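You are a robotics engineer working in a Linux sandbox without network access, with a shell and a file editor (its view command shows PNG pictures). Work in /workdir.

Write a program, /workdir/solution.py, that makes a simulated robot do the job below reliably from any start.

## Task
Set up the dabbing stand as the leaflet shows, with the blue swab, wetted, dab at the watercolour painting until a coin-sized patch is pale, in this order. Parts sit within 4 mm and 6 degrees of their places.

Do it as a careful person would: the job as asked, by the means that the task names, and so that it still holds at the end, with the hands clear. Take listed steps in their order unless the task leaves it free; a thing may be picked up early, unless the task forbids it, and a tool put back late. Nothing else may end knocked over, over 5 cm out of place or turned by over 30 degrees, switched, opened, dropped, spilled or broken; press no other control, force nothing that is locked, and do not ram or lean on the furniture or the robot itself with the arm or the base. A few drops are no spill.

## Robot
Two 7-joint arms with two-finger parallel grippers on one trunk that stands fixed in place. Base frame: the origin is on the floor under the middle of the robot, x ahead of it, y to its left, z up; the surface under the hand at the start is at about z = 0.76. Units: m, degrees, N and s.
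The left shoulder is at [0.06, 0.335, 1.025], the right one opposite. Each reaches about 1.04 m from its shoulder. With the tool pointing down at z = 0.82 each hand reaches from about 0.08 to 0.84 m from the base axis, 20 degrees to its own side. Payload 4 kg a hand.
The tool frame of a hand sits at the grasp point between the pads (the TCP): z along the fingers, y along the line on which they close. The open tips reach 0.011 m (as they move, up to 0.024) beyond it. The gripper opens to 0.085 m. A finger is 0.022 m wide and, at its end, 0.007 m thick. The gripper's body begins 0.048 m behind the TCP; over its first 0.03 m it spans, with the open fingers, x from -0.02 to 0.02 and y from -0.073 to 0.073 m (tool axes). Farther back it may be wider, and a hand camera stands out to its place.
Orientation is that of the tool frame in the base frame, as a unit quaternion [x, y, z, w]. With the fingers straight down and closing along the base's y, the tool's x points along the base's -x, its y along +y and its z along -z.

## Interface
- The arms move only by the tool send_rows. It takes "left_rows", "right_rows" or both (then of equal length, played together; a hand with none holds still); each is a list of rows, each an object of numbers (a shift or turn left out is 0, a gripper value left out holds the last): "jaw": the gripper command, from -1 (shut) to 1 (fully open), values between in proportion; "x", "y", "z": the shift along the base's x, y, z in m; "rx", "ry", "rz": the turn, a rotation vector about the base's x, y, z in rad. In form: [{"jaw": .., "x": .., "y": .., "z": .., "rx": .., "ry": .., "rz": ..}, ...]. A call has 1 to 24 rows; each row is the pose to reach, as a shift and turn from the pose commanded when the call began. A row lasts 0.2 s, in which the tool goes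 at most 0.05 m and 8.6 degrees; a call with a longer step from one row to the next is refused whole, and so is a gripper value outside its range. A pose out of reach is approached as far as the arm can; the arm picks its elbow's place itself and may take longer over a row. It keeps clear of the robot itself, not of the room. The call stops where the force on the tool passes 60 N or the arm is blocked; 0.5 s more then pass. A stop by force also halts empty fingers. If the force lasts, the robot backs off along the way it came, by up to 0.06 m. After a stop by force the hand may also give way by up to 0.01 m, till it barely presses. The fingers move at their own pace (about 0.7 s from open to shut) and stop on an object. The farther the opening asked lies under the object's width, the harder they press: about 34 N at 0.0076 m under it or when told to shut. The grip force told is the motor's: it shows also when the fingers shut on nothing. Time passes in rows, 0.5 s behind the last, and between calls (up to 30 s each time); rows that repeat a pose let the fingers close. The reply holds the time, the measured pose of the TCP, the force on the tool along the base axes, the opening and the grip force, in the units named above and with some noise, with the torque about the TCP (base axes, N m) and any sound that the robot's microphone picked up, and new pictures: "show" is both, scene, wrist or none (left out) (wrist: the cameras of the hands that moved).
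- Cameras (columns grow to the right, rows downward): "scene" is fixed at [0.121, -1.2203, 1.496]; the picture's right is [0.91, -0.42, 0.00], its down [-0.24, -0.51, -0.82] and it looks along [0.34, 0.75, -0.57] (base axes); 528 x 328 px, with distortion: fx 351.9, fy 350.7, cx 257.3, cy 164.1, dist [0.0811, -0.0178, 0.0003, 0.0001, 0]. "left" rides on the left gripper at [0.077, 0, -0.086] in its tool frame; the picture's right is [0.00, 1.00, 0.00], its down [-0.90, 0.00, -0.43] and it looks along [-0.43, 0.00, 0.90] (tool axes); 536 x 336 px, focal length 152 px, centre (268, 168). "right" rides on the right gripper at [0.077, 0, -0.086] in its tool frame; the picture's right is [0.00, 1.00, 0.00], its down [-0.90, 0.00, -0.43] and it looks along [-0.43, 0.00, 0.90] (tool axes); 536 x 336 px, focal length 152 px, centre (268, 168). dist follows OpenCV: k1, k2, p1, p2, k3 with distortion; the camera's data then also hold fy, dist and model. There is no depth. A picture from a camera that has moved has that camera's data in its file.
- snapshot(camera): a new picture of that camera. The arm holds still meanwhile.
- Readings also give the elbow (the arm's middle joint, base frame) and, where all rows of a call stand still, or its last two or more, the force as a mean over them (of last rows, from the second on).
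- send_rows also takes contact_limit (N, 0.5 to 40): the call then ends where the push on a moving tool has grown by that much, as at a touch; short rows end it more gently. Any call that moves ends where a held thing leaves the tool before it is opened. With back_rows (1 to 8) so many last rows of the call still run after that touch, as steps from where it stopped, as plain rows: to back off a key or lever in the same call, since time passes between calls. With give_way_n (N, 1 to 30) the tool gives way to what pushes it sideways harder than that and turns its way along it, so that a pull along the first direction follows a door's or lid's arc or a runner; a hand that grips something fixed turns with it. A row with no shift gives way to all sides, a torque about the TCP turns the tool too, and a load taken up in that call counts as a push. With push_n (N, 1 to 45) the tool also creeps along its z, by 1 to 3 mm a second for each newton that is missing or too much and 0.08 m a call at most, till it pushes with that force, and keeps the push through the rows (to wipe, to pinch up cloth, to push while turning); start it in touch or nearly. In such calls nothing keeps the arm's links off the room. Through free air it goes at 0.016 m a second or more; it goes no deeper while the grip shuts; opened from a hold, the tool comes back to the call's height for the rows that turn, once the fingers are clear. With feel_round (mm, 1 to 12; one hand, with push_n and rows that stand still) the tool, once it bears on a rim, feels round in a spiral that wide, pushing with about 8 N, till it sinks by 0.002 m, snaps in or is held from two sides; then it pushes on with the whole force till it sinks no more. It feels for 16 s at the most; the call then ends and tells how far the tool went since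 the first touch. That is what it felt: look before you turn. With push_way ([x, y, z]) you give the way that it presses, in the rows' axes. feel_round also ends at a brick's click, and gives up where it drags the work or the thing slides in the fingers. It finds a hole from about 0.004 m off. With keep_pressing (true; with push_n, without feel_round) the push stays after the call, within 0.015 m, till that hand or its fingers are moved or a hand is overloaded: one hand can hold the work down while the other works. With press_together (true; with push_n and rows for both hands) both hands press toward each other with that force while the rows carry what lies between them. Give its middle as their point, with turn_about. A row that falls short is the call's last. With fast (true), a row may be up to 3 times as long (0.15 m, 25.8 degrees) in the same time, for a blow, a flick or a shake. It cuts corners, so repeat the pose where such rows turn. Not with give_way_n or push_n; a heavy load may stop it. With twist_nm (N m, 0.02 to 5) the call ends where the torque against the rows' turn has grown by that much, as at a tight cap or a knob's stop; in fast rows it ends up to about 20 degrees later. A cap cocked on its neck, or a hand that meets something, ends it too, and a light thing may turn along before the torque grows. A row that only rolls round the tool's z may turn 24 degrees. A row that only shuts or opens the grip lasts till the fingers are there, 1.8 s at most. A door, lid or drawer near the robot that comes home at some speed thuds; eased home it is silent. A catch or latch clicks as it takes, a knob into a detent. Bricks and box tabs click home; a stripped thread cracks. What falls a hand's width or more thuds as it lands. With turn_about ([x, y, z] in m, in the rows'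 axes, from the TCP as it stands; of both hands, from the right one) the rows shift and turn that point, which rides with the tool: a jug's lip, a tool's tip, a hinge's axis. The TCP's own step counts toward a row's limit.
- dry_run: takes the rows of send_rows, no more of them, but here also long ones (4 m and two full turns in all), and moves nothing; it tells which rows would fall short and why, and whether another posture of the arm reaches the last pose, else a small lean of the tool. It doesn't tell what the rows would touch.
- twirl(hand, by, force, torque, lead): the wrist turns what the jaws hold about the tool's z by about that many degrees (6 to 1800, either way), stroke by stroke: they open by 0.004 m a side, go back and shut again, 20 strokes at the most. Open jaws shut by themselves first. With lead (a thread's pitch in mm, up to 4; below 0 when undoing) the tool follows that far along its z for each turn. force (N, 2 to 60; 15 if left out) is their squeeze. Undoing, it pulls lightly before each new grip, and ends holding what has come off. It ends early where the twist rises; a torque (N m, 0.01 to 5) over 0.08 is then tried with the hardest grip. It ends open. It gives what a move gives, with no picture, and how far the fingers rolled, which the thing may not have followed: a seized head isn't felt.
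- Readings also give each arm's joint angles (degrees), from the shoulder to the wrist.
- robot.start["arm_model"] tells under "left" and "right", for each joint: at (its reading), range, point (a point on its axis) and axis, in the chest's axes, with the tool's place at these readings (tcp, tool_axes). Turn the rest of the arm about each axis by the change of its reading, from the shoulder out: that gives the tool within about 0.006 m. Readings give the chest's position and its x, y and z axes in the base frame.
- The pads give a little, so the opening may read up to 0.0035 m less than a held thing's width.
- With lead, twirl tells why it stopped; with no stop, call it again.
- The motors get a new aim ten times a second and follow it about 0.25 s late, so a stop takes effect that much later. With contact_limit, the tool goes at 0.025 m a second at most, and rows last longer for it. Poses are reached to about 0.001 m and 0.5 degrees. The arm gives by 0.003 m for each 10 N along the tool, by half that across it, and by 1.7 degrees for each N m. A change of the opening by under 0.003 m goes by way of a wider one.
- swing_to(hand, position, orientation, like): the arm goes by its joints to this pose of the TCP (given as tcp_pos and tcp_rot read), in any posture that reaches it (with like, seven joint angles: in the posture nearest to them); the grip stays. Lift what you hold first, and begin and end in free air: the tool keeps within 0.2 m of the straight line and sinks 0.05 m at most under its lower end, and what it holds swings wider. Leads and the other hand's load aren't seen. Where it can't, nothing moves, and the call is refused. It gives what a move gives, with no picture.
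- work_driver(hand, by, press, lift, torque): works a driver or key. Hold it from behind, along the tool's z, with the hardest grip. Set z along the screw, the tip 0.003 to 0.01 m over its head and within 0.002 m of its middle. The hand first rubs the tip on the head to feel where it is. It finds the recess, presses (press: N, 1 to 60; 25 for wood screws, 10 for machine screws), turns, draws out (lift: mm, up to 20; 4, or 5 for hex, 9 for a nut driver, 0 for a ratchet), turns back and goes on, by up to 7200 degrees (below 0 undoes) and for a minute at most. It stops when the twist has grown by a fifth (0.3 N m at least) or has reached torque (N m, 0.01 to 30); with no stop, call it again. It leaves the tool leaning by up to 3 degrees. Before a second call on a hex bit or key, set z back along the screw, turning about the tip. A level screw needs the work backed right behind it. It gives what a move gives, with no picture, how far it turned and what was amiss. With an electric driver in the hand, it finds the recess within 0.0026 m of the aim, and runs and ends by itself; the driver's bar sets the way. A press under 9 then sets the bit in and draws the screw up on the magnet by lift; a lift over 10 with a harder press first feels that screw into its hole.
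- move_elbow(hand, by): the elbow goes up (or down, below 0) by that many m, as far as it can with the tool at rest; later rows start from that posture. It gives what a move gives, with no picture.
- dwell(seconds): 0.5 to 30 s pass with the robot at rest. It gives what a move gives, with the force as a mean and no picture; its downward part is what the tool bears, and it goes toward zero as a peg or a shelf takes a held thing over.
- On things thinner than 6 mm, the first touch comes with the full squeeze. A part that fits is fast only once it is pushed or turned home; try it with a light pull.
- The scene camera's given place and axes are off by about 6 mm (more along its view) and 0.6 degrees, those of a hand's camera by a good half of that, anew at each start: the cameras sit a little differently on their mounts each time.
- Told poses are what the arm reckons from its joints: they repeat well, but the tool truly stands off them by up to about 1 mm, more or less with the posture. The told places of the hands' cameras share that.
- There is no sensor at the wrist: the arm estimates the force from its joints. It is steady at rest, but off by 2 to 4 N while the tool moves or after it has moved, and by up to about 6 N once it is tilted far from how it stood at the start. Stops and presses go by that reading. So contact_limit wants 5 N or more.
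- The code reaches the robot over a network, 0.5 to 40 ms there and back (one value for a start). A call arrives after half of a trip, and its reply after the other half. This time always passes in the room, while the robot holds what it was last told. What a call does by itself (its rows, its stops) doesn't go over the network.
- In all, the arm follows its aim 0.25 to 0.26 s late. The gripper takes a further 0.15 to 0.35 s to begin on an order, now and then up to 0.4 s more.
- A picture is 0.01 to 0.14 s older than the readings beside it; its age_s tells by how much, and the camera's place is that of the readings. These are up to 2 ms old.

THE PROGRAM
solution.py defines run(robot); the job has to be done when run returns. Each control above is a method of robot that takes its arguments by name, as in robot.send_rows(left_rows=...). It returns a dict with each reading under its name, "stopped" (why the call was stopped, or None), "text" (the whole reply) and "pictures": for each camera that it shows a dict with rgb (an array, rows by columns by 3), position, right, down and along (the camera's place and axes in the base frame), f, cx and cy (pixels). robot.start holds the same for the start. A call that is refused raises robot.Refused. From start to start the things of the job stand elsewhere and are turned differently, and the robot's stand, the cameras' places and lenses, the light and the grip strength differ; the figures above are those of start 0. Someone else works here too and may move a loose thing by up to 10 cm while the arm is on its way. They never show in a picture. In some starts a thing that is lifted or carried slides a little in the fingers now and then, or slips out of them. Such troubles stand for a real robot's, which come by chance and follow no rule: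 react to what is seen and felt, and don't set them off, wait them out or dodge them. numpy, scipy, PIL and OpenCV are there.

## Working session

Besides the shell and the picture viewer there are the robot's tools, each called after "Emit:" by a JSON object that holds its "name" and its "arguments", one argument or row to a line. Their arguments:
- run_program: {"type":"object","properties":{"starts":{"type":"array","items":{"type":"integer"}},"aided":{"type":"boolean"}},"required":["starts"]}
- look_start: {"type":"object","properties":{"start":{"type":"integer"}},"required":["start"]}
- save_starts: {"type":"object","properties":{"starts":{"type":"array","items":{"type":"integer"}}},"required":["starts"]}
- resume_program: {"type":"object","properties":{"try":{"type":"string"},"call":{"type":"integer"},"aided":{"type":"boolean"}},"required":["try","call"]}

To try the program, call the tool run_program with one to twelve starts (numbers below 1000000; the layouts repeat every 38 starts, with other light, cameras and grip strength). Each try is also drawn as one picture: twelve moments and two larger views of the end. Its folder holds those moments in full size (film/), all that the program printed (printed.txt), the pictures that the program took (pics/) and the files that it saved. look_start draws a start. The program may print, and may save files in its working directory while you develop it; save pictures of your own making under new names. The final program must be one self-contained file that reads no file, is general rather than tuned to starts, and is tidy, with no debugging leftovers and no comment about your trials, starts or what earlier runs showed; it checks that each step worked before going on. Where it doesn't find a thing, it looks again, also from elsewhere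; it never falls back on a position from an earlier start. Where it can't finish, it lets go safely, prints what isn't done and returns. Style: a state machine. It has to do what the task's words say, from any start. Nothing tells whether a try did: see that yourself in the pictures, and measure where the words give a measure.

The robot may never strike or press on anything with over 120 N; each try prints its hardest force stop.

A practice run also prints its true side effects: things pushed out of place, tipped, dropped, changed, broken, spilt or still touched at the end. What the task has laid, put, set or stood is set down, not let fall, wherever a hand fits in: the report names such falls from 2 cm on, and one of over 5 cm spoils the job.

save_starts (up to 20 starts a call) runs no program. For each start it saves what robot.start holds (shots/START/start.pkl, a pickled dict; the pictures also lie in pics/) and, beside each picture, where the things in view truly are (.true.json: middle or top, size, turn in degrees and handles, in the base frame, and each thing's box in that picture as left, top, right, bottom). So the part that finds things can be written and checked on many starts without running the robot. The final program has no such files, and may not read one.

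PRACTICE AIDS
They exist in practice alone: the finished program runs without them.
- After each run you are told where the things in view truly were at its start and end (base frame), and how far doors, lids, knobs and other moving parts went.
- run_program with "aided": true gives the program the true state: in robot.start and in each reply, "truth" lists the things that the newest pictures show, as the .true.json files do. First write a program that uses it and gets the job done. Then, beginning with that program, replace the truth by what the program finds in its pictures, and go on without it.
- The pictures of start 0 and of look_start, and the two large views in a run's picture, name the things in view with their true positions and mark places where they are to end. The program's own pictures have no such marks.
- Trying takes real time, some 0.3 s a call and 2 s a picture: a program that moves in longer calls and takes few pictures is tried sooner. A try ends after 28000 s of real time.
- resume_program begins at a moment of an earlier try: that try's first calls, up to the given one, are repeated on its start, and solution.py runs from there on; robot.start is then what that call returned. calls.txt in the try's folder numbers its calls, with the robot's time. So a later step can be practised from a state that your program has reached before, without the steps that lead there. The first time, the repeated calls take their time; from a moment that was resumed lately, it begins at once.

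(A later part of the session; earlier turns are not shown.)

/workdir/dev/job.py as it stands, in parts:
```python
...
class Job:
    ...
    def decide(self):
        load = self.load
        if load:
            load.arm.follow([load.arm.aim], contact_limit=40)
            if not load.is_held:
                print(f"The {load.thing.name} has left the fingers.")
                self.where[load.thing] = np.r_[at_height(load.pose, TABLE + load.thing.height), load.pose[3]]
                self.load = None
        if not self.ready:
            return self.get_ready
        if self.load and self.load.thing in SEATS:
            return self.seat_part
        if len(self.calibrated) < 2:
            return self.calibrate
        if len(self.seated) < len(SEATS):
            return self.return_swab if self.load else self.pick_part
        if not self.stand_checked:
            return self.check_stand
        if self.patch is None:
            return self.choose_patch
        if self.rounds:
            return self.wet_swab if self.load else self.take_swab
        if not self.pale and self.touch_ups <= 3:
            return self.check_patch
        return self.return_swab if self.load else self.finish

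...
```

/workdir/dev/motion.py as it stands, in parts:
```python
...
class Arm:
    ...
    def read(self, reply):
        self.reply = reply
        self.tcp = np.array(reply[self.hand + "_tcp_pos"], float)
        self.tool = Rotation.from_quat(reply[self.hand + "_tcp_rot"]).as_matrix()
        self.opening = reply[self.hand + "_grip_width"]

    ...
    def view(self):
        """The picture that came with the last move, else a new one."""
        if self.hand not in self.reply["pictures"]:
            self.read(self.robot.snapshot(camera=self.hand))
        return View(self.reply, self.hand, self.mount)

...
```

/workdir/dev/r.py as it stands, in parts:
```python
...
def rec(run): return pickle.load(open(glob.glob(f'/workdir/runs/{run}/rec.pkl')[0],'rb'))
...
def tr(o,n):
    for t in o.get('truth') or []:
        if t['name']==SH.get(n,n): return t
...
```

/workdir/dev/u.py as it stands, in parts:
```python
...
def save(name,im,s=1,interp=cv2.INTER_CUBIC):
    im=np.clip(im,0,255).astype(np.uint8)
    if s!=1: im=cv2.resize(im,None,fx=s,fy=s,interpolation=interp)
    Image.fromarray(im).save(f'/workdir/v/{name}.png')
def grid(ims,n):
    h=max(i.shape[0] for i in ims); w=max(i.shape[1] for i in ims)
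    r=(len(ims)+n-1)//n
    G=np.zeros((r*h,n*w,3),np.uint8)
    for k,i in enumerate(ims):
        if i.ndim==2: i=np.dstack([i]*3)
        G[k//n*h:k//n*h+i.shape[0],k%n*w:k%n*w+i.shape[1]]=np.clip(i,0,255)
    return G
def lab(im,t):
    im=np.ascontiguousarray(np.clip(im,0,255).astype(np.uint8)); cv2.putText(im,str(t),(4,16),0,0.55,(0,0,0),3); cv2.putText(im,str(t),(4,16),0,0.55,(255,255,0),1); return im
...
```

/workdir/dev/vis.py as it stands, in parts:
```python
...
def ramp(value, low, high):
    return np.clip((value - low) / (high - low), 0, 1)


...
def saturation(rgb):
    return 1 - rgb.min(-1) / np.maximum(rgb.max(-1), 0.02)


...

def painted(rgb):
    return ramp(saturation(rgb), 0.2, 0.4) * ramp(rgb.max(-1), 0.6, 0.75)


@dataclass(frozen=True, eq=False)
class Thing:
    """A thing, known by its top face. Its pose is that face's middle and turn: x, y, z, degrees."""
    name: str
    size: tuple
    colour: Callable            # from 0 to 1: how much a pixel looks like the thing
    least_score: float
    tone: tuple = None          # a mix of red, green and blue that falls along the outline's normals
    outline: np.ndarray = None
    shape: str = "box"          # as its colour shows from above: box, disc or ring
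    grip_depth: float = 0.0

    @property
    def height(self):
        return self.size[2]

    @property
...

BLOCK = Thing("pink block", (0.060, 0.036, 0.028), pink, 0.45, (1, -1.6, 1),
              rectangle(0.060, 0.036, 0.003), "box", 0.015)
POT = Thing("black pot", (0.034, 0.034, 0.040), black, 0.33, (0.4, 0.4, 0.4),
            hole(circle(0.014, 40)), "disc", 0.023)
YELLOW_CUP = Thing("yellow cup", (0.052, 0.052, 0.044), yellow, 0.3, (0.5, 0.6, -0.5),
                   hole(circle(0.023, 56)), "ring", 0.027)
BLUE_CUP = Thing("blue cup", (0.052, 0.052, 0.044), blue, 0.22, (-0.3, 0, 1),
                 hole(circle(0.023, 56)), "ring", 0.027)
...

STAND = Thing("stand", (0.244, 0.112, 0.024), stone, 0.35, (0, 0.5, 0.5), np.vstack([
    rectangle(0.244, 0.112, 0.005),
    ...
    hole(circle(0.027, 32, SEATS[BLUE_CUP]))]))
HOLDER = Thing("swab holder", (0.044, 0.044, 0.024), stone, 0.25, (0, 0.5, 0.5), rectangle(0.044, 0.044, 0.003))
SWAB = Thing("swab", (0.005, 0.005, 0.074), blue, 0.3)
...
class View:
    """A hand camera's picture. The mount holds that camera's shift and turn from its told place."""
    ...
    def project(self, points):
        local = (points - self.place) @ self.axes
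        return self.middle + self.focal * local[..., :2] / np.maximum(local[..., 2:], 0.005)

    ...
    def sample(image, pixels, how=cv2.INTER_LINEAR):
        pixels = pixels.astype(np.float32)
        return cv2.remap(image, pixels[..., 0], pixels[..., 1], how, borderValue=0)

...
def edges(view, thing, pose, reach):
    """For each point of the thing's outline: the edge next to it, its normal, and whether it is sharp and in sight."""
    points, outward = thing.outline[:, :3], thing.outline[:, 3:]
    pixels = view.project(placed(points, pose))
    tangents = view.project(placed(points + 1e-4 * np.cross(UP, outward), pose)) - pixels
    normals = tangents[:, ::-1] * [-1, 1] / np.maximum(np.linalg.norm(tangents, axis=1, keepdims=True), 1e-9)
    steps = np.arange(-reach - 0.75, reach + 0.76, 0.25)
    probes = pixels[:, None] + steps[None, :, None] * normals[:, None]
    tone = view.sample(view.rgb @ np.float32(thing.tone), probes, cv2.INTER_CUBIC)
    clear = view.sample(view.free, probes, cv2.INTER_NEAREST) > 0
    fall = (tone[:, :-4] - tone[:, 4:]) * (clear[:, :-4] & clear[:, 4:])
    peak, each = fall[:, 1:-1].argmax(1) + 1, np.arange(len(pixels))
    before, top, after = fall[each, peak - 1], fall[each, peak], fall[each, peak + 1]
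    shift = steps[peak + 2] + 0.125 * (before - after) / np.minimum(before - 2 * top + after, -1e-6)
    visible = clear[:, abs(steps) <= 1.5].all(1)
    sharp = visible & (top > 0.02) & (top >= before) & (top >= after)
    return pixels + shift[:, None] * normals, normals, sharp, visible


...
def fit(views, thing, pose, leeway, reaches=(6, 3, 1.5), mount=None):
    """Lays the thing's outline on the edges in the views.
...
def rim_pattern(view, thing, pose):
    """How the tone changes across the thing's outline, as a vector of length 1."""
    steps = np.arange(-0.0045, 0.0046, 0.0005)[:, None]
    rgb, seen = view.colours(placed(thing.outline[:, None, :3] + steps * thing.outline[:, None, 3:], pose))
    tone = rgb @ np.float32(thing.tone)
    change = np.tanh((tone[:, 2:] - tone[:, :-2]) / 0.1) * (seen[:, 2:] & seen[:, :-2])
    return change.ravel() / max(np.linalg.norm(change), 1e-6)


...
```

```bash
cd /workdir/dev; sed -n 421,900p job.py
```

```text
        patch = places[np.unravel_index(merit.argmax(), merit.shape)]
        self.patch_stance = arm.within_reach(Stance(at_height(patch, TABLE + 0.055), arm.yaw_at(patch, 20)))
        self.patch_before = pigment(arm.look(self.patch_stance), patch + square(0.08, MAP_CELL))
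        self.patch = patch
        return self.decide

    def sight_holder(self, arm):
        """Measures the holder from above and from its side, and returns that view."""
        if HOLDER not in self.where:
            self.look_for(HOLDER, (arm,), FAR_LOOKOUTS)
        rough = self.where[HOLDER]
        yaw = arm.yaw_at(rough, 80)
        stance = arm.within_reach(Stance(at_height(rough, TABLE + 0.14) - 0.04 * heading(yaw), yaw, 8))
        view = arm.look(stance, opening=None if self.load else 0.06)
        for _, pose in search(view, HOLDER, rough, 0.12):
            result = fit([view], HOLDER, pose, (0.02, 0, 15))
            if result.good:
                self.where[HOLDER] = result.pose
                return view
        return self.forget(HOLDER)

    def near_holder(self, arm):
        """Brings the hand up to the holder; returns the floor of its hole, the hand's yaw and both views."""
        for _ in range(3):
            aside = self.sight_holder(arm)
            holder = self.where[HOLDER]
            yaw = arm.yaw_at(holder, 10)
            near = Stance(holder[:3] + about_z(yaw) @ SWAB_HOLD + 0.03 * UP - 0.03 * heading(yaw), yaw, SWAB_TILT)
            behind = arm.look(near.at(arm.aim.place[2]), near, opening=None if self.load else 0.04)
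            result = fit([aside, behind], HOLDER, holder, (0.01, 0, 8), (4, 2, 1.5))
            if result.good:
                self.where[HOLDER] = result.pose
                return result.pose[:3] - HOLE_DEPTH * UP, yaw, [aside, behind]
            arm.go(near.at(TABLE + 0.14))
        raise Setback("the holder could not be made out")

    def take_swab(self):
        arm = self.use(self.left)
        floor, yaw, views = self.near_holder(arm)
        axis = standing_swab(views, floor + SWAB_PIVOT * UP)
        if axis is None:
            self.forget(HOLDER)
        lean = math.atan2(axis @ heading(yaw), axis[2])
        hold = about_z(yaw) @ turn([0, lean, 0]) @ (SWAB_HOLD - SWAB_PIVOT * UP)
        take = Stance(floor + SWAB_PIVOT * UP + hold, yaw, SWAB_TILT - math.degrees(lean))
        arm.go(take.backed(0.03))
        if arm.go(take.shifted(arm.lag), step=0.005, contact_limit=8):
            arm.grip(0.0)
        load = Load(arm, SWAB, STICK, Stance(floor + about_z(yaw) @ SWAB_HOLD, yaw, SWAB_TILT), -SWAB_HOLD)
        if not load.is_held:
            arm.grip(0.04)
            arm.go(take.backed(0.06))
            raise Setback("the fingers didn't close on the swab's stick")
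        self.load, self.swab_out = load, True
        arm.go(arm.aim.shifted(0.03 * UP), step=0.008)
        return self.decide

    def carry_swab(self, goal, lowest, look=False):
        """Brings the swab's foot over the goal, with a yaw at which the arm can also lower it there."""
        arm, load = self.arm, self.load
        height = CARRY_HEIGHT + 0.01
        risen = arm.aim.at(max(arm.aim.place[2], load.stance_for(height * UP, 0).place[2]))

        def awkwardness(stance):
            low = stance.shifted((lowest - height) * UP)
            return (abs(arm.twist_of(stance) - 15) + 3000 * max(0.33 - arm.stretch(low), 0)
                    + 3000 * max(0.2 - low.wrist[0], 0) + 3000 * max(arm.stretch(stance) - 0.71, 0))

        stances = [load.stance_for(at_height(goal, height), arm.yaw_at(goal, twist)) for twist in range(-10, 140, 10)]
        for stance in sorted(stances, key=awkwardness):
            if arm.can_pass([risen, stance, stance.shifted((lowest - height) * UP)]):
                return arm.go(risen, stance, look=look)
        arm.go_home()
        raise Setback("the swab can't be brought there")

    def wet_swab(self):
        """Rinses a used swab in the yellow cup, and wets it in the blue one."""
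        arm = self.left if self.arm is self.left else self.use(self.left)
        for cup, plunges in ((YELLOW_CUP, 2), (BLUE_CUP, 1))[not self.swab_used:]:
            seat = self.seat(cup)
            floor = seat[2] - cup.height
            self.carry_swab(seat, floor + 0.02, look=True)
            result = fit([arm.view()], cup, seat, (0.01, 0.0005, 0), (4, 2, 1.5))
            if result.match < 0.45 or apart(result.pose, seat) > 0.005:
                self.stand_checked = False
                raise Setback(f"the {cup.name} isn't where it was")
            over = arm.aim
            deep = self.load.stance_for(at_height(seat, floor + 0.02), over.yaw)
            stir, drained = 0.011 * deep.axes[:, 1], deep.shifted(0.023 * UP)
            plunge = [deep, deep, deep.shifted(stir), deep.shifted(-stir), deep, drained, drained]
            arm.follow([drained] + plunge * plunges + [drained, over])
        return self.dab

    def feel_paper(self, spot):
        """Lowers the swab in small steps till the hand sinks no more; returns the stance where it just touches."""
        arm, load = self.arm, self.load
        start = load.stance_for(at_height(spot, self.paper + 0.002), arm.aim.yaw)
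        arm.go(start.shifted(0.012 * UP))
        if not arm.go(start, step=0.002, contact_limit=7):
            self.paper = load.pose[2]
            arm.go(arm.aim.shifted(0.02 * UP))
            raise Setback("the swab met the paper early")
        heights = [arm.tcp[2]]
        while len(heights) < 4 or heights[-4] - heights[-1] > 0.00045:
            if len(heights) > 30:
                raise Setback("the swab doesn't meet the paper")
            arm.follow([arm.aim.shifted(-0.00025 * UP), arm.aim.shifted(-0.0005 * UP)])
            heights.append(arm.tcp[2])
        self.paper = load.pose[2]
        return start.at(heights[-1])

    def dab(self):
        """One round of light, straight dabs; the swab moves sideways only while it is lifted."""
        arm, offsets = self.arm, self.rounds[0]
        self.carry_swab(self.patch + offsets[0], self.paper - 0.004)
        self.swab_used = True
        middle = self.feel_paper(self.patch + offsets[0]).shifted(-offsets[0])
        arm.follow([middle.shifted(offsets.pop(0) + DAB_LIFT * UP)] * 2)
        profile = (DAB_LIFT, DAB_LIFT, 0.0008, -DAB_DEPTH, -DAB_DEPTH, 0.001, DAB_LIFT, DAB_LIFT)
        while offsets:
            batch, offsets[:] = offsets[:3], offsets[3:]
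            if not arm.follow([middle.shifted(offset + z * UP) for offset in batch for z in profile], contact_limit=9):
                break
        early = bool(arm.reply["stopped"])
        if not offsets:
            self.rounds.pop(0)
        arm.go(arm.aim.shifted(0.02 * UP))
        if early or not self.load.is_held:
            raise Setback("a dab did not go as it should")
        return self.decide

    def check_patch(self):
        """Compares the patch with how it looked before, and plans more dabs where colour is left."""
        arm = self.use(self.right)
        places = square(0.08, MAP_CELL)
        radius = np.linalg.norm(places, axis=-1)
        view = arm.look(self.patch_stance.at(TABLE + 0.13), self.patch_stance)
        left = pigment(view, self.patch + places) / np.maximum(self.patch_before, 0.05)
        gone = 1 - left / np.median(left[(radius > 0.02) & (radius < 0.026)])
        pale = (gone > PALE) & (radius < 0.02)
        width = 2 * MAP_CELL * math.sqrt(pale.sum() / math.pi)
        middle = places[pale].mean(0) if width > COIN / 2 else np.zeros(3)
        core = np.linalg.norm(places - middle, axis=-1) < COIN / 2 - 0.001
        self.pale = width >= COIN and pale[core].mean() > 0.95
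        print(f"The pale patch is {1000 * width:.0f} mm wide; {gone[core].mean():.0%} of its colour is gone.")
        self.touch_ups += 1
        if not self.pale and self.touch_ups <= 3:
            for offsets in dab_rounds():
                self.rounds.append([offset for offset in offsets if np.linalg.norm(offset) < COIN / 2 and
                                    gone[np.linalg.norm(places - middle - offset, axis=-1) < 0.002].mean() < PALE])
            coloured = [offset for offsets in self.rounds for offset in offsets]
            self.rounds = [short_tour(coloured[k:k + 8], middle) for k in range(0, len(coloured), 8)]
        return self.decide

    def return_swab(self):
        arm, load = self.use(self.left), self.load
        floor, yaw, views = self.near_holder(arm)
        goal = load.stance_for(floor, yaw)
        for offset in [np.zeros(3)] + [0.002 * heading(yaw + 60 * k) for k in (0, 3, 1, 4, 2, 5)]:
            arm.go(goal.shifted(offset + (HOLE_DEPTH + 0.012) * UP))
            arm.go(goal.shifted(offset + (HOLE_DEPTH + 0.004) * UP), step=0.003, contact_limit=7)
            arm.go(goal.shifted(offset + arm.lag + 0.0005 * UP), step=0.002, contact_limit=6)
            load.check()
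            if arm.tcp[2] < goal.place[2] + 0.006:
                break
        else:
            raise Setback("the swab doesn't go into its holder")
        arm.grip(0.04)
        self.load = None
        view = arm.look(arm.aim.backed(0.06), step=0.02)
        self.swab_out = standing_swab([view], floor + SWAB_PIVOT * UP) is None
        self.stand_checked = False
        return self.decide

    # ---- states: ending

    def give_up(self):
        """Sets down what is held, where it was taken."""
        if self.load:
            arm, load = self.load.arm, self.load
            try:
                if arm is not self.arm:
                    self.use(arm)
                arm.withdraw(arm.within_reach(load.taken.at(TABLE + 0.16)))
                arm.go(load.taken.shifted(0.05 * UP))
                arm.go(load.taken.shifted(-0.005 * UP), step=0.003, contact_limit=7)
                arm.grip(max(load.width + 0.012, 0.03))
                self.load = None
            except (Setback, self.robot.Refused) as trouble:
                print(f"Not done: setting down what is held ({trouble}).")
        return self.finish

    def finish(self):
        try:
            if self.arm:
                self.arm.withdraw(self.arm.parked)
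        except self.robot.Refused as trouble:
            print(f"Not done: parking the hand ({trouble}).")
        undone = [f"the {part.name} isn't in the stand" for part in SEATS if part not in self.seated]
        undone += ["the patch isn't pale"] * (not self.pale) + ["the swab isn't back in its holder"] * self.swab_out
        print("Not done: " + "; ".join(undone) + "." if undone else "The job is done.")
        return None


def run(robot):
    Job(robot).run()
```

```bash
cd /workdir/dev; cat r.py tail.py u.py
```

```text
import sys, pickle, glob, numpy as np
from u import *
from scipy.spatial.transform import Rotation
np.set_printoptions(precision=4,suppress=True,linewidth=200)
def rec(run): return pickle.load(open(glob.glob(f'/workdir/runs/{run}/rec.pkl')[0],'rb'))
SH={'block':'pink blotting block','pot':'black swab pot','yellow':'yellow rinse cup','blue':'blue water cup','stand':'stone dabbing stand','swab':'blue swab','holder':'stone swab holder'}
NM={'pink block':'block','black pot':'pot','yellow cup':'yellow','blue cup':'blue','stand':'stand','swab holder':'holder'}
def tr(o,n):
    for t in o.get('truth') or []:
        if t['name']==SH.get(n,n): return t
def dump(run,a=0,b=10**9,hand=None):
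    R=rec(run); pics={c:o for t,o,c in R['log']}; prev=None
    for i,(n,tag,k,o,txt) in enumerate(R['calls']):
        h=hand
        if h is None:
            h='right'
            if prev is not None and 'left_tcp_pos' in o:
                dl=np.linalg.norm(np.subtract(o['left_tcp_pos'],prev['left_tcp_pos']))+abs(o['left_grip_width']-prev['left_grip_width']); dr=np.linalg.norm(np.subtract(o['right_tcp_pos'],prev['right_tcp_pos']))+abs(o['right_grip_width']-prev['right_grip_width'])
                h=('left' if dl>dr else 'right') if max(dl,dr)>0.0004 else last
            last=h
        if 'left_tcp_pos' in o: prev=o
        if not a<=i<=b: continue
        if n=='dry_run': print(i,'dry',tag,txt[:110].replace('\n',' ')); continue
        M=Rotation.from_quat(o[h+'_tcp_rot']).as_matrix()
        print(i,f"{o['clock']:.0f}s",'/'.join(x for x in tag.split('/') if x[0]!='_')[-36:],h[0],np.array(o[h+'_tcp_pos']),f"y{np.degrees(np.arctan2(-M[0,1],M[1,1])):.0f} t{np.degrees(np.arccos(min(1,-M[2,2]))):.1f} w{o[h+'_grip_width']:.4f}",'F',np.array(o[h+'_contact_force']).round(0),{a:b for a,b in k.items() if a not in('show','position','orientation','like','hand')} or '',(o['stopped'] or '')[15:150],'')
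        for c,fn,name,nv,pose,m,v in R['fits']:
            if c==i:
                t=tr(pics[c],NM[name]) if c in pics else None
                e=''
                if t and 'foot_top_z' in t: e=f"err {(pose[:3]-np.r_[t['centre'][:2],t['foot_top_z'][1]])*1000} {(pose[3]-t.get('yaw',0)+90)%180-90:.1f}"
                print('      fit',fn,name,nv,pose[:3],f'{pose[3]:.1f} m{m:.2f} v{v:.2f}',e)
def find(run,word):
    return [i for i,c in enumerate(rec(run)['calls']) if word in c[1] or word in (c[3].get('stopped') or '')]
def track(run,n,a=0,b=10**9):
    for t,o,c in rec(run)['log']:
        T=tr(o,n)
        if a<=c<=b and T:
            h=list(o['pictures'])[-1]; print(c,t[-30:],n,T['centre'],'tilt',T.get('tilt'),'yaw',T.get('yaw'),T.get('foot_top_z'),'rel',(np.array(T['centre'])-o[h+'_tcp_pos']).round(4),f"w{o[h+'_grip_width']:.4f}")
def show(run,cs,box=(0,336,0,536),s=1,n=3,name='a'):
    ims=[]
    for t,o,c in rec(run)['log']:
        if c in cs:
            h=list(o['pictures'])[-1]; ims.append(lab(cv2.resize(np.asarray(o['pictures'][h]['rgb'])[box[0]:box[1],box[2]:box[3]],None,fx=s,fy=s,interpolation=cv2.INTER_CUBIC),c))
    save(name,grid(ims,n))
if __name__=='__main__':
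    with np.printoptions(precision=4): dump(sys.argv[1],*map(int,sys.argv[2:4]))


# ======== dev only
import pickle, sys, inspect
STOP_AT=None
class Rec:
    def __init__(s,r):
        s.r=r; s.start=r.start; s.Refused=r.Refused; s.log=[]; s.tag='start'; s.calls=[]; s.note('start',{},r.start)
    def note(s,n,k,o):
        f=[x.function for x in inspect.stack(0)[2:12] if x.function not in('run','<lambda>','follow','<module>','_run')]
        tag='/'.join(f[::-1][-4:])
        s.calls.append((n,tag,{a:b for a,b in k.items() if not a.endswith('rows')},{a:b for a,b in o.items() if a not in('pictures','truth','text')},o['text'][:260] if o.get('stopped') or n=='dry_run' or 'push_n' in k else ''))
        if o.get('pictures'): s.log.append((tag,{a:b for a,b in o.items() if a!='text'},len(s.calls)-1))
        return o
    def __getattr__(s,n):
        f=getattr(s.r,n)
        return lambda **k: s.note(n,k,f(**k))
FITS=[]
_fit=fit
def fit(views,thing,*a,**k):
    r=_fit(views,thing,*a,**k); FITS.append((len(REC.calls)-1,sys._getframe(1).f_code.co_name,thing.name,len(views),r.pose.copy(),r.match,r.visible)); return r
def run(robot):
    global REC
    REC=r=Rec(robot); j=Job(r)
    if STOP_AT=='short':
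        j.rounds=j.rounds[:2]; j.rounds[0]=j.rounds[0][:4]; j.rounds[1]=j.rounds[1][:4]; j.pale=True
    elif STOP_AT: setattr(j,STOP_AT,j.finish)
    try: j.run()
    finally: pickle.dump({'log':r.log,'calls':r.calls,'fits':FITS,'mount':{a.hand:a.mount for a in(j.left,j.right)},'patch':j.patch},open('rec.pkl','wb'))
import pickle, json, numpy as np, cv2
from PIL import Image
def start(i): return pickle.load(open(f'/workdir/shots/{i}/start.pkl','rb'))
def truth(i):
    d={}
    for c in ('scene','right','left'):
        for t in json.load(open(f'/workdir/shots/{i}/pics/000_{c}.true.json'))['things']:
            d.setdefault(t['name'],t)
    return d
def save(name,im,s=1,interp=cv2.INTER_CUBIC):
    im=np.clip(im,0,255).astype(np.uint8)
    if s!=1: im=cv2.resize(im,None,fx=s,fy=s,interpolation=interp)
    Image.fromarray(im).save(f'/workdir/v/{name}.png')
def grid(ims,n):
    h=max(i.shape[0] for i in ims); w=max(i.shape[1] for i in ims)
    r=(len(ims)+n-1)//n
    G=np.zeros((r*h,n*w,3),np.uint8)
    for k,i in enumerate(ims):
        if i.ndim==2: i=np.dstack([i]*3)
        G[k//n*h:k//n*h+i.shape[0],k%n*w:k%n*w+i.shape[1]]=np.clip(i,0,255)
    return G
def lab(im,t):
    im=np.ascontiguousarray(np.clip(im,0,255).astype(np.uint8)); cv2.putText(im,str(t),(4,16),0,0.55,(0,0,0),3); cv2.putText(im,str(t),(4,16),0,0.55,(255,255,0),1); return im
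def proj(p,P):
    d=np.asarray(P,float)-p['position']
    z=d@p['along']
    return np.stack([p['cx']+p['f']*(d@p['right'])/z, p['cy']+p['f']*(d@p['down'])/z],-1)
def ortho(p,c,yaw,z,w,h,res):
    a=np.radians(yaw); ex=np.array([np.cos(a),np.sin(a),0]); ey=np.array([-np.sin(a),np.cos(a),0])
    xs=(np.arange(int(w/res))+.5)*res-w/2; ys=-((np.arange(int(h/res))+.5)*res-h/2)
    P=np.array([c[0],c[1],z])+xs[None,:,None]*ex+ys[:,None,None]*ey
    uv=proj(p,P).astype(np.float32)
    return cv2.remap(np.asarray(p['rgb']),uv[...,0],uv[...,1],cv2.INTER_CUBIC)
def load(run):
    import glob
    return pickle.load(open(sorted(glob.glob(f'/workdir/runs/{run}{"" if "_" in run else "*"}/log.pkl'))[-1],'rb'))
```

```bash
cd /workdir/dev; cat ../runs/019_start3/printed.txt; python3 r.py 019_start3 84 104
```

```text
The pink block sits in its recess.
The black pot sits in its recess.
The yellow cup sits in its recess.
seat_part: the blue cup doesn't sit in its recess
seat_part: the blue cup doesn't sit in its recess
seat_part: the blue cup doesn't sit in its recess
seat_part: the blue cup doesn't sit in its recess
seat_part: the blue cup doesn't sit in its recess
seat_part: the blue cup doesn't sit in its recess
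Not done: the blue cup isn't in the stand.
84 169s pick_part/look l [0.4179 0.1465 0.9295] y4 t0.1 w0.0852 F [-0. -3.  1.]   
      fit sight_part blue cup 1 [0.3825 0.1405 0.8041] 0.0 m1.00 v1.00 err [ 1.5119 -0.4879 -5.8757] -49.0
85 dry _run_code/pick_part/plan_grasp/can_pass every row is in reach
86 171s pick_part/look l [0.3826 0.1401 0.8543] y30 t0.1 w0.0724 F [ 1. -2.  2.]   
      fit pick_part blue cup 2 [0.3813 0.1407 0.8092] 0.0 m1.00 v1.00 err [ 0.3053 -0.3407 -0.8397] -49.0
87 173s pick_part/close_on/go l [0.3811 0.1403 0.8355] y30 t0.1 w0.0724 F [ 0. -2.  1.]   
88 175s pick_part/close_on/go l [0.3813 0.1406 0.8021] y30 t0.0 w0.0724 F [ 0. -1. -0.] {'contact_limit': 10}  
      fit close_on blue cup 1 [0.3815 0.1408 0.8091] 0.0 m0.80 v1.00 err [ 0.4537 -0.2176 -0.8799] -49.0
89 177s pick_part/close_on/grip l [0.3814 0.1407 0.8023] y30 t0.0 w0.0516 F [ 0. -2. -0.] {'contact_limit': 40}  
90 178s seat_part/go l [0.3811 0.1412 0.8723] y30 t0.0 w0.0516 F [ 1. -3. -1.]   
91 181s seat_part/look l [ 0.2951 -0.0469  0.8719] y32 t0.2 w0.0516 F [-1. -0. -2.]   
      fit fit_stand stand 1 [ 0.3796 -0.0447  0.784 ] 182.1 m0.95 v0.27 err [-0.3566 -0.7042  0.    ] 0.1
92 182s seat_part/lower_into/go l [ 0.2953 -0.048   0.8599] y32 t0.2 w0.0516 F [ 1. -2. -1.]   
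93 185s seat_part/lower_into/go l [ 0.2949 -0.0479  0.8294] y32 t0.2 w0.0516 F [ 1. -2. -0.] {'contact_limit': 8}  
94 188s seat_part/lower_into/go l [ 0.2948 -0.0479  0.8082] y32 t0.2 w0.0516 F [-1. -1.  5.] {'contact_limit': 7}  
95 189s seat_part/grip l [ 0.2948 -0.0479  0.8083] y32 t0.2 w0.0640 F [ 1. -0.  0.] {'contact_limit': 40}  
96 191s seat_part/look l [ 0.2946 -0.0476  0.8712] y32 t0.2 w0.0640 F [ 1. -2. -1.]   
      fit fit_stand stand 1 [ 0.3765 -0.0449  0.784 ] 182.2 m0.90 v0.29 err [-3.5405 -0.9295  0.    ] 0.2
      fit sits blue cup 1 [ 0.2946 -0.0481  0.816 ] 182.2 m1.00 v1.00 err [-0.3673 -1.1228 -0.0054] -48.8
97 192s pick_part/use/withdraw/go l [ 0.295  -0.0479  0.8899] y32 t0.2 w0.0640 F [ 0. -2.  0.]   
98 194s pick_part/use/withdraw/go l [ 0.2944 -0.0474  0.95  ] y32 t0.2 w0.0640 F [ 2. -1. -0.]   
99 198s pick_part/use/withdraw/go l [0.33   0.5805 1.0193] y70 t0.0 w0.0640 F [ 1. -3.  0.]   
100 201s use/go_home/withdraw/go r [ 0.3993 -0.2193  1.1004] y0 t0.3 w0.0644 F [ 0. -1.  1.]   
101 202s pick_part/use/go_home r [ 0.3998 -0.22    1.0999] y-0 t0.2 w0.0644 F [ 0. -1.  2.]   
102 204s pick_part/look r [ 0.3331 -0.0371  0.9298] y16 t0.1 w0.0644 F [-0.  0.  1.]   
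      fit sight_part blue cup 1 [ 0.2976 -0.0463  0.8044] 0.0 m1.00 v1.00 err [  2.6235   0.669  -11.5967] -51.0
103 dry _run_code/pick_part/plan_grasp/can_pass every row is in reach
104 206s pick_part/look r [ 0.2975 -0.0464  0.8544] y30 t0.1 w0.0724 F [ 1. -1.  2.]   
      fit pick_part blue cup 2 [ 0.2955 -0.0469  0.8157] 0.0 m0.84 v1.00 err [ 0.5095  0.1273 -0.3324] -51.0
```

```bash
cd /workdir/dev; ls ../runs; nproc; free -g
```

```text
003_start0
004_start0
005_start0
006_start0
007_start0
008_start0
009_start0
011_start114
011_start152
011_start38
011_start76
013_start0
013_start114
013_start152
013_start190
013_start228
013_start38
013_start76
014_start1
014_start14
014_start26
014_start8
015_start1
015_start26
015_start30
016_start2
016_start3
016_start5
016_start9
017_start2
017_start3
017_start4
017_start6
018_start3
018_start41
018_start5
018_start8
019_start10
019_start11
019_start12
019_start13
019_start15
019_start16
019_start3
019_start7
2
               total        used        free      shared  buff/cache   available
Mem:               3           0           3           0           0           3
Swap:              0           0           0
```

```bash
cd /workdir/dev; cat > ds.py <<'E'
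import sys; sys.path.insert(0,'/workdir/dev')
from r import *
import importlib.util
def mod(files=('vis.py','motion.py','job.py')):
    import types
    m=types.ModuleType('sol'); sys.modules['sol']=m
    exec(compile(''.join(open('/workdir/dev/'+f).read() for f in files),'sol','exec'),m.__dict__); return m
def runs(pat='01[6-9]'): return sorted(p.split('/')[-2] for p in glob.glob(f'/workdir/runs/{pat}*/rec.pkl'))
def tpose(t): return np.r_[t['centre'][:2],t['foot_top_z'][1],t.get('yaw',0)]
def crop(V,P,half=40,s=4):
    u,v=V.project(np.array([P[:3]]))[0]; im=V.rgb*255
    M=np.float32([[s,0,-s*(u-half)],[0,s,-s*(v-half)]])
    return cv2.warpAffine(im,M,(2*half*s,2*half*s),flags=cv2.INTER_CUBIC)
E
cat > t13.py <<'E'
from ds import *
S=mod(); ims=[]
for run in runs():
    R=rec(run); pics={c:o for t,o,c in R['log']}
    k=0
    for c,fn,name,nv,pose,m,v in R['fits']:
        if fn=='sits' and name=='black pot' and k<2:
            o=pics[c]; h=list(o['pictures'])[-1]; t=tr(o,'pot')
            V=S.View(o,h,R['mount'][h]); T=tpose(t)
            ims.append(lab(crop(V,T,34,3),f'{run[1:3]}_{run[9:]} c{c} m{m:.2f} e{np.hypot(*(pose[:2]-T[:2]))*1000:.1f}')); k+=1
save('a',grid(ims,7))
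E
python3 t13.py
```

```text
(no output)
```

View /workdir/v/a.png

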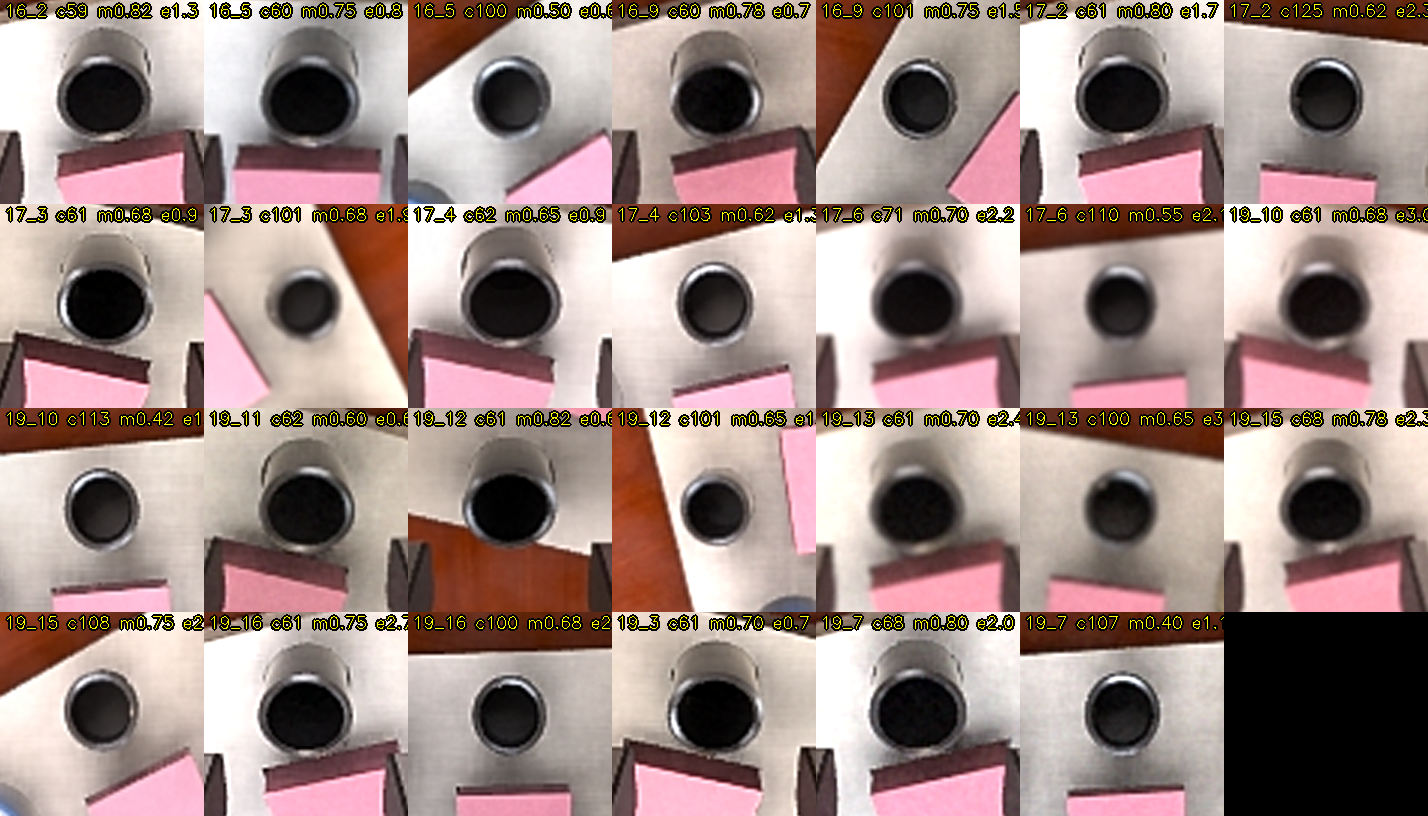

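```bash
cd /workdir/dev; python3 - <<'E'
s=open('vis.py').read()
s=s.replace('''    tone: tuple = None          # a mix of red, green and blue that falls along the outline's normals
''','''    tone: Callable = None       # a measure of a pixel that falls along the outline's normals
''')
s=s.replace('''def painted(rgb):
    return ramp(saturation(rgb), 0.2, 0.4) * ramp(rgb.max(-1), 0.6, 0.75)
''','''def painted(rgb):
    return ramp(saturation(rgb), 0.2, 0.4) * ramp(rgb.max(-1), 0.6, 0.75)


def mix(*shares):
    return lambda rgb: rgb @ np.float32(shares)


def dim_light(rgb):
    """Brightness that levels off early, so that only the edges of black count."""
    return 0.3 * np.tanh(rgb.mean(-1) / 0.3)
''')
s=s.replace("pink, 0.45, (1, -1.6, 1),","pink, 0.45, mix(1, -1.6, 1),").replace("black, 0.33, (0.4, 0.4, 0.4),","black, 0.33, dim_light,")
s=s.replace("yellow, 0.3, (0.5, 0.6, -0.5),","yellow, 0.3, mix(0.5, 0.6, -0.5),").replace("blue, 0.22, (-0.3, 0, 1),","blue, 0.22, mix(-0.3, 0, 1),")
s=s.replace("stone, 0.35, (0, 0.5, 0.5),","stone, 0.35, mix(0, 0.5, 0.5),").replace("stone, 0.25, (0, 0.5, 0.5),","stone, 0.25, mix(0, 0.5, 0.5),")
s=s.replace("view.sample(view.rgb @ np.float32(thing.tone), probes, cv2.INTER_CUBIC)","view.sample(thing.tone(view.rgb), probes, cv2.INTER_CUBIC)")
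s=s.replace("tone = rgb @ np.float32(thing.tone)","tone = thing.tone(rgb)")
open('vis.py','w').write(s)
E
cat > t14.py <<'E'
from ds import *
import dataclasses
S=mod(); rng=np.random.default_rng(0)
data=[]
for run in runs():
    R=rec(run)
    for tag,o,c in R['log']:
        if c==0: continue
        h=list(o['pictures'])[-1]; t=tr(o,'pot')
        if not t or (t.get('tilt') or 0)>2: continue
        T=tpose(t)
        if T[2]>0.814: continue
        if not any(k in tag for k in('pick_part','seat_part','check_stand')): continue
        V=S.View(o,h,R['mount'][h])
        if np.linalg.norm(V.place-T[:3])>0.23 or np.hypot(*(np.array(o[h+'_tcp_pos'][:2])-T[:2]))>0.08: continue
        kind=('stand' if T[2]>0.8095 else 'table')+('_grip' if o[h+'_tcp_pos'][2]<T[2]+0.01 else '')
        data.append((run,c,kind,V,T))
print(len(data))
lum=lambda r:r.mean(-1)
V={'lin':lambda r:1.2*lum(r),'tanh.3':S.dim_light,'tanh.2':lambda r:.3*np.tanh(lum(r)/.2),'tanh.45':lambda r:.45*np.tanh(lum(r)/.45),'log':lambda r:0.2*np.log(lum(r)+0.05),'max.3':lambda r:.3*np.tanh(r.max(-1)/.3)}
for name,f in V.items():
    P=dataclasses.replace(S.POT,tone=f); res={}
    for run,c,kind,v,T in data:
        g=T+np.r_[rng.uniform(-.002,.002,2),0,0]
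        r=S.fit([v],P,g,(0.01,0.0003,10),(4,2,1.5))
        if r.visible>0.5: res.setdefault(kind,[]).append((np.hypot(*(r.pose[:2]-T[:2]))*1000,r.match))
    for k,a in res.items():
        a=np.array(a); print(f'{name:8s} {k:11s} n{len(a)} err',np.percentile(a[:,0],[50,90,100]).round(1),'match',np.percentile(a[:,1],[0,10,50]).round(2))
E
python3 t14.py
```

```text
140
lin      table       n31 err [0.8 1.2 1.7] match [0.65 0.82 0.92]
lin      table_grip  n30 err [0.8 1.7 2.5] match [0.54 0.64 0.72]
lin      stand_grip  n3 err [1.3 1.5 1.6] match [0.73 0.74 0.8 ]
lin      stand       n74 err [1.6 2.6 3. ] match [0.38 0.5  0.65]
tanh.3   table       n31 err [0.8 1.1 1.5] match [0.92 0.95 1.  ]
tanh.3   table_grip  n30 err [0.7 1.2 1.7] match [0.67 0.7  0.8 ]
tanh.3   stand_grip  n3 err [1.3 1.5 1.6] match [0.62 0.65 0.77]
tanh.3   stand       n74 err [0.7 1.2 1.6] match [0.85 0.92 0.98]
tanh.2   table       n31 err [0.8 1.1 1.6] match [0.92 0.95 1.  ]
tanh.2   table_grip  n30 err [0.7 1.2 2.4] match [0.69 0.76 0.89]
tanh.2   stand_grip  n3 err [1.1 1.3 1.3] match [0.81 0.82 0.88]
tanh.2   stand       n74 err [0.7 1.2 1.6] match [0.9  0.95 1.  ]
tanh.45  table       n31 err [0.8 1.1 1.5] match [0.88 0.95 0.98]
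tanh.45  table_grip  n30 err [0.8 1.6 2.2] match [0.59 0.67 0.78]
tanh.45  stand_grip  n3 err [1.2 1.5 1.6] match [0.8  0.8  0.81]
tanh.45  stand       n74 err [0.7 1.3 2.2] match [0.57 0.8  0.88]
log      table       n31 err [0.8 1.1 1.5] match [0.95 0.95 1.  ]
log      table_grip  n30 err [0.7 1.3 1.7] match [0.65 0.7  0.81]
log      stand_grip  n3 err [1.3 1.5 1.6] match [0.69 0.7  0.73]
log      stand       n74 err [0.7 1.2 1.6] match [0.72 0.85 0.92]
max.3    table       n31 err [0.8 1.1 1.6] match [0.92 0.95 1.  ]
max.3    table_grip  n30 err [0.7 1.2 2.2] match [0.68 0.7  0.8 ]
max.3    stand_grip  n3 err [1.1 1.3 1.3] match [0.69 0.72 0.81]
max.3    stand       n74 err [0.7 1.2 1.6] match [0.9  0.92 0.98]
```

```bash
cd /workdir/dev; sed -i 's|return 0.3 \* np.tanh(rgb.mean(-1) / 0.3)|return 0.3 * np.tanh(rgb.mean(-1) / 0.25)|' vis.py
cat > t15.py <<'E'
from ds import *
import dataclasses
S=mod(); rng=np.random.default_rng(0)
data=[]
for run in runs():
    R=rec(run)
    for tag,o,c in R['log']:
        if c==0: continue
        h=list(o['pictures'])[-1]; t=tr(o,'block')
        if not t or (t.get('tilt') or 0)>2: continue
        T=tpose(t)
        if T[2]>0.802: continue
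        if not any(k in tag for k in('pick_part','seat_part','check_stand')): continue
        V=S.View(o,h,R['mount'][h])
        if np.linalg.norm(V.place-T[:3])>0.26 or np.hypot(*(np.array(o[h+'_tcp_pos'][:2])-T[:2]))>0.05: continue
        kind=('stand' if T[2]>0.7975 else 'table')+('_grip' if o[h+'_tcp_pos'][2]<T[2]+0.02 else '_near' if o[h+'_tcp_pos'][2]<T[2]+0.07 else '')
        data.append((run,c,kind,V,T))
print(len(data))
m=S.mix
V={'now':m(1,-1.6,1),'b':m(1,-1.2,1),'c':m(0.6,-1.2,1.2),'d':m(1,-1.4,1),'sq':lambda r:np.maximum(m(1,-1.6,1)(r),0)**2,'sq2':lambda r:np.maximum(m(1,-1.4,1)(r),0)**2*.7,'e':lambda r:np.maximum(m(1,-1.8,1)(r),0)*r[...,2]}
ims=[]
for name,f in V.items():
    P=dataclasses.replace(S.BLOCK,tone=f); res={}
    for run,c,kind,v,T in data:
        g=T+np.r_[rng.uniform(-.002,.002,2),0,rng.uniform(-2,2)]
        r=S.fit([v],P,g,(0.01,0.0003,10),(4,2,1.5))
        e=np.hypot(*(r.pose[:2]-T[:2]))*1000
        if r.visible>0.3: res.setdefault(kind,[]).append((e,r.match,abs(r.pose[3]-T[3])))
        if name=='now' and e>1.8: ims.append(lab(crop(v,T,50,2),f'{run[1:3]}_{run[9:]} c{c} m{r.match:.2f} e{e:.1f}'))
    for k,a in sorted(res.items()):
        a=np.array(a); print(f'{name:8s} {k:11s} n{len(a)} err',np.percentile(a[:,0],[50,90,100]).round(1),'match',np.percentile(a[:,1],[0,10,50]).round(2),'yaw',a[:,2].max().round(1))
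save('a',grid(ims[:21],7))
E
python3 t15.py
```

```text
129
now      stand       n41 err [0.6 1.2 1.4] match [0.77 0.8  0.84] yaw 0.8
now      stand_grip  n9 err [0.9 2.1 5.5] match [0.73 0.78 0.85] yaw 3.6
now      stand_near  n15 err [0.7 2.  2.7] match [0.97 1.   1.  ] yaw 1.6
now      table       n16 err [0.7 1.3 1.8] match [0.78 0.8  1.  ] yaw 3.0
now      table_grip  n32 err [0.7 1.1 1.6] match [0.84 0.97 1.  ] yaw 2.8
now      table_near  n16 err [0.5 1.  1.2] match [1. 1. 1.] yaw 2.8
b        stand       n41 err [1.1 3.3 4.3] match [0.59 0.73 0.81] yaw 1.7
b        stand_grip  n9 err [1.1 1.7 2. ] match [0.76 0.88 0.91] yaw 3.7
b        stand_near  n15 err [0.7 1.7 2.8] match [0.7  0.93 1.  ] yaw 1.4
b        table       n16 err [0.7 1.5 1.7] match [0.75 0.78 1.  ] yaw 2.8
b        table_grip  n32 err [0.7 1.1 2.6] match [0.78 0.97 1.  ] yaw 2.8
b        table_near  n16 err [0.6 1.  1.2] match [1. 1. 1.] yaw 2.8
c        stand       n41 err [1.1 2.9 4.3] match [0.34 0.78 0.81] yaw 2.2
c        stand_grip  n9 err [1.1 1.4 1.6] match [0.78 0.84 0.91] yaw 3.7
c        stand_near  n15 err [0.7 1.7 3.3] match [0.67 0.94 1.  ] yaw 1.4
c        table       n16 err [0.7 1.5 1.7] match [0.77 0.77 1.  ] yaw 2.8
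c        table_grip  n32 err [0.7 1.2 2.3] match [0.81 0.97 1.  ] yaw 2.8
c        table_near  n16 err [0.6 1.  1.2] match [1. 1. 1.] yaw 2.8
d        stand       n41 err [0.7 2.9 4.3] match [0.61 0.77 0.81] yaw 0.7
d        stand_grip  n9 err [1.  1.5 1.6] match [0.78 0.81 0.91] yaw 3.7
d        stand_near  n15 err [0.7 1.8 2.6] match [0.94 0.96 1.  ] yaw 1.6
d        table       n16 err [0.8 1.6 1.7] match [0.77 0.78 1.  ] yaw 2.8
d        table_grip  n32 err [0.7 1.  1.6] match [0.81 0.97 1.  ] yaw 2.8
d        table_near  n16 err [0.6 1.  1.2] match [1. 1. 1.] yaw 2.8
sq       stand       n41 err [0.7 1.3 1.6] match [0.88 0.89 0.95] yaw 0.8
sq       stand_grip  n9 err [0.8 1.2 1.3] match [0.87 0.92 0.95] yaw 3.4
sq       stand_near  n15 err [0.7 2.5 2.6] match [0.98 0.98 1.  ] yaw 1.6
sq       table       n16 err [0.7 1.3 1.9] match [0.98 0.99 1.  ] yaw 2.9
sq       table_grip  n32 err [0.7 1.2 1.9] match [0.86 0.96 1.  ] yaw 2.7
sq       table_near  n16 err [0.6 1.  1.2] match [0.98 1.   1.  ] yaw 2.7
sq2      stand       n41 err [0.6 1.2 1.4] match [0.77 0.78 0.86] yaw 0.9
sq2      stand_grip  n9 err [1.  1.9 2.2] match [0.73 0.78 0.81] yaw 3.4
sq2      stand_near  n15 err [0.8 2.2 2.6] match [0.94 0.97 0.98] yaw 1.6
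sq2      table       n16 err [0.7 1.3 1.8] match [0.97 0.98 1.  ] yaw 2.9
sq2      table_grip  n32 err [0.7 1.2 1.7] match [0.81 0.97 1.  ] yaw 2.7
sq2      table_near  n16 err [0.6 1.  1.2] match [1. 1. 1.] yaw 2.7
e        stand       n41 err [0.6 1.2 1.4] match [0.78 0.83 0.86] yaw 0.9
e        stand_grip  n9 err [1.1 1.3 1.9] match [0.88 0.89 0.91] yaw 3.6
e        stand_near  n15 err [0.5 1.1 1.3] match [0.98 0.98 1.  ] yaw 1.5
e        table       n16 err [0.7 1.3 1.8] match [0.95 0.95 1.  ] yaw 2.9
e        table_grip  n32 err [0.7 1.2 1.8] match [0.81 0.97 1.  ] yaw 2.7
e        table_near  n16 err [0.5 1.  1.2] match [1. 1. 1.] yaw 2.7
```

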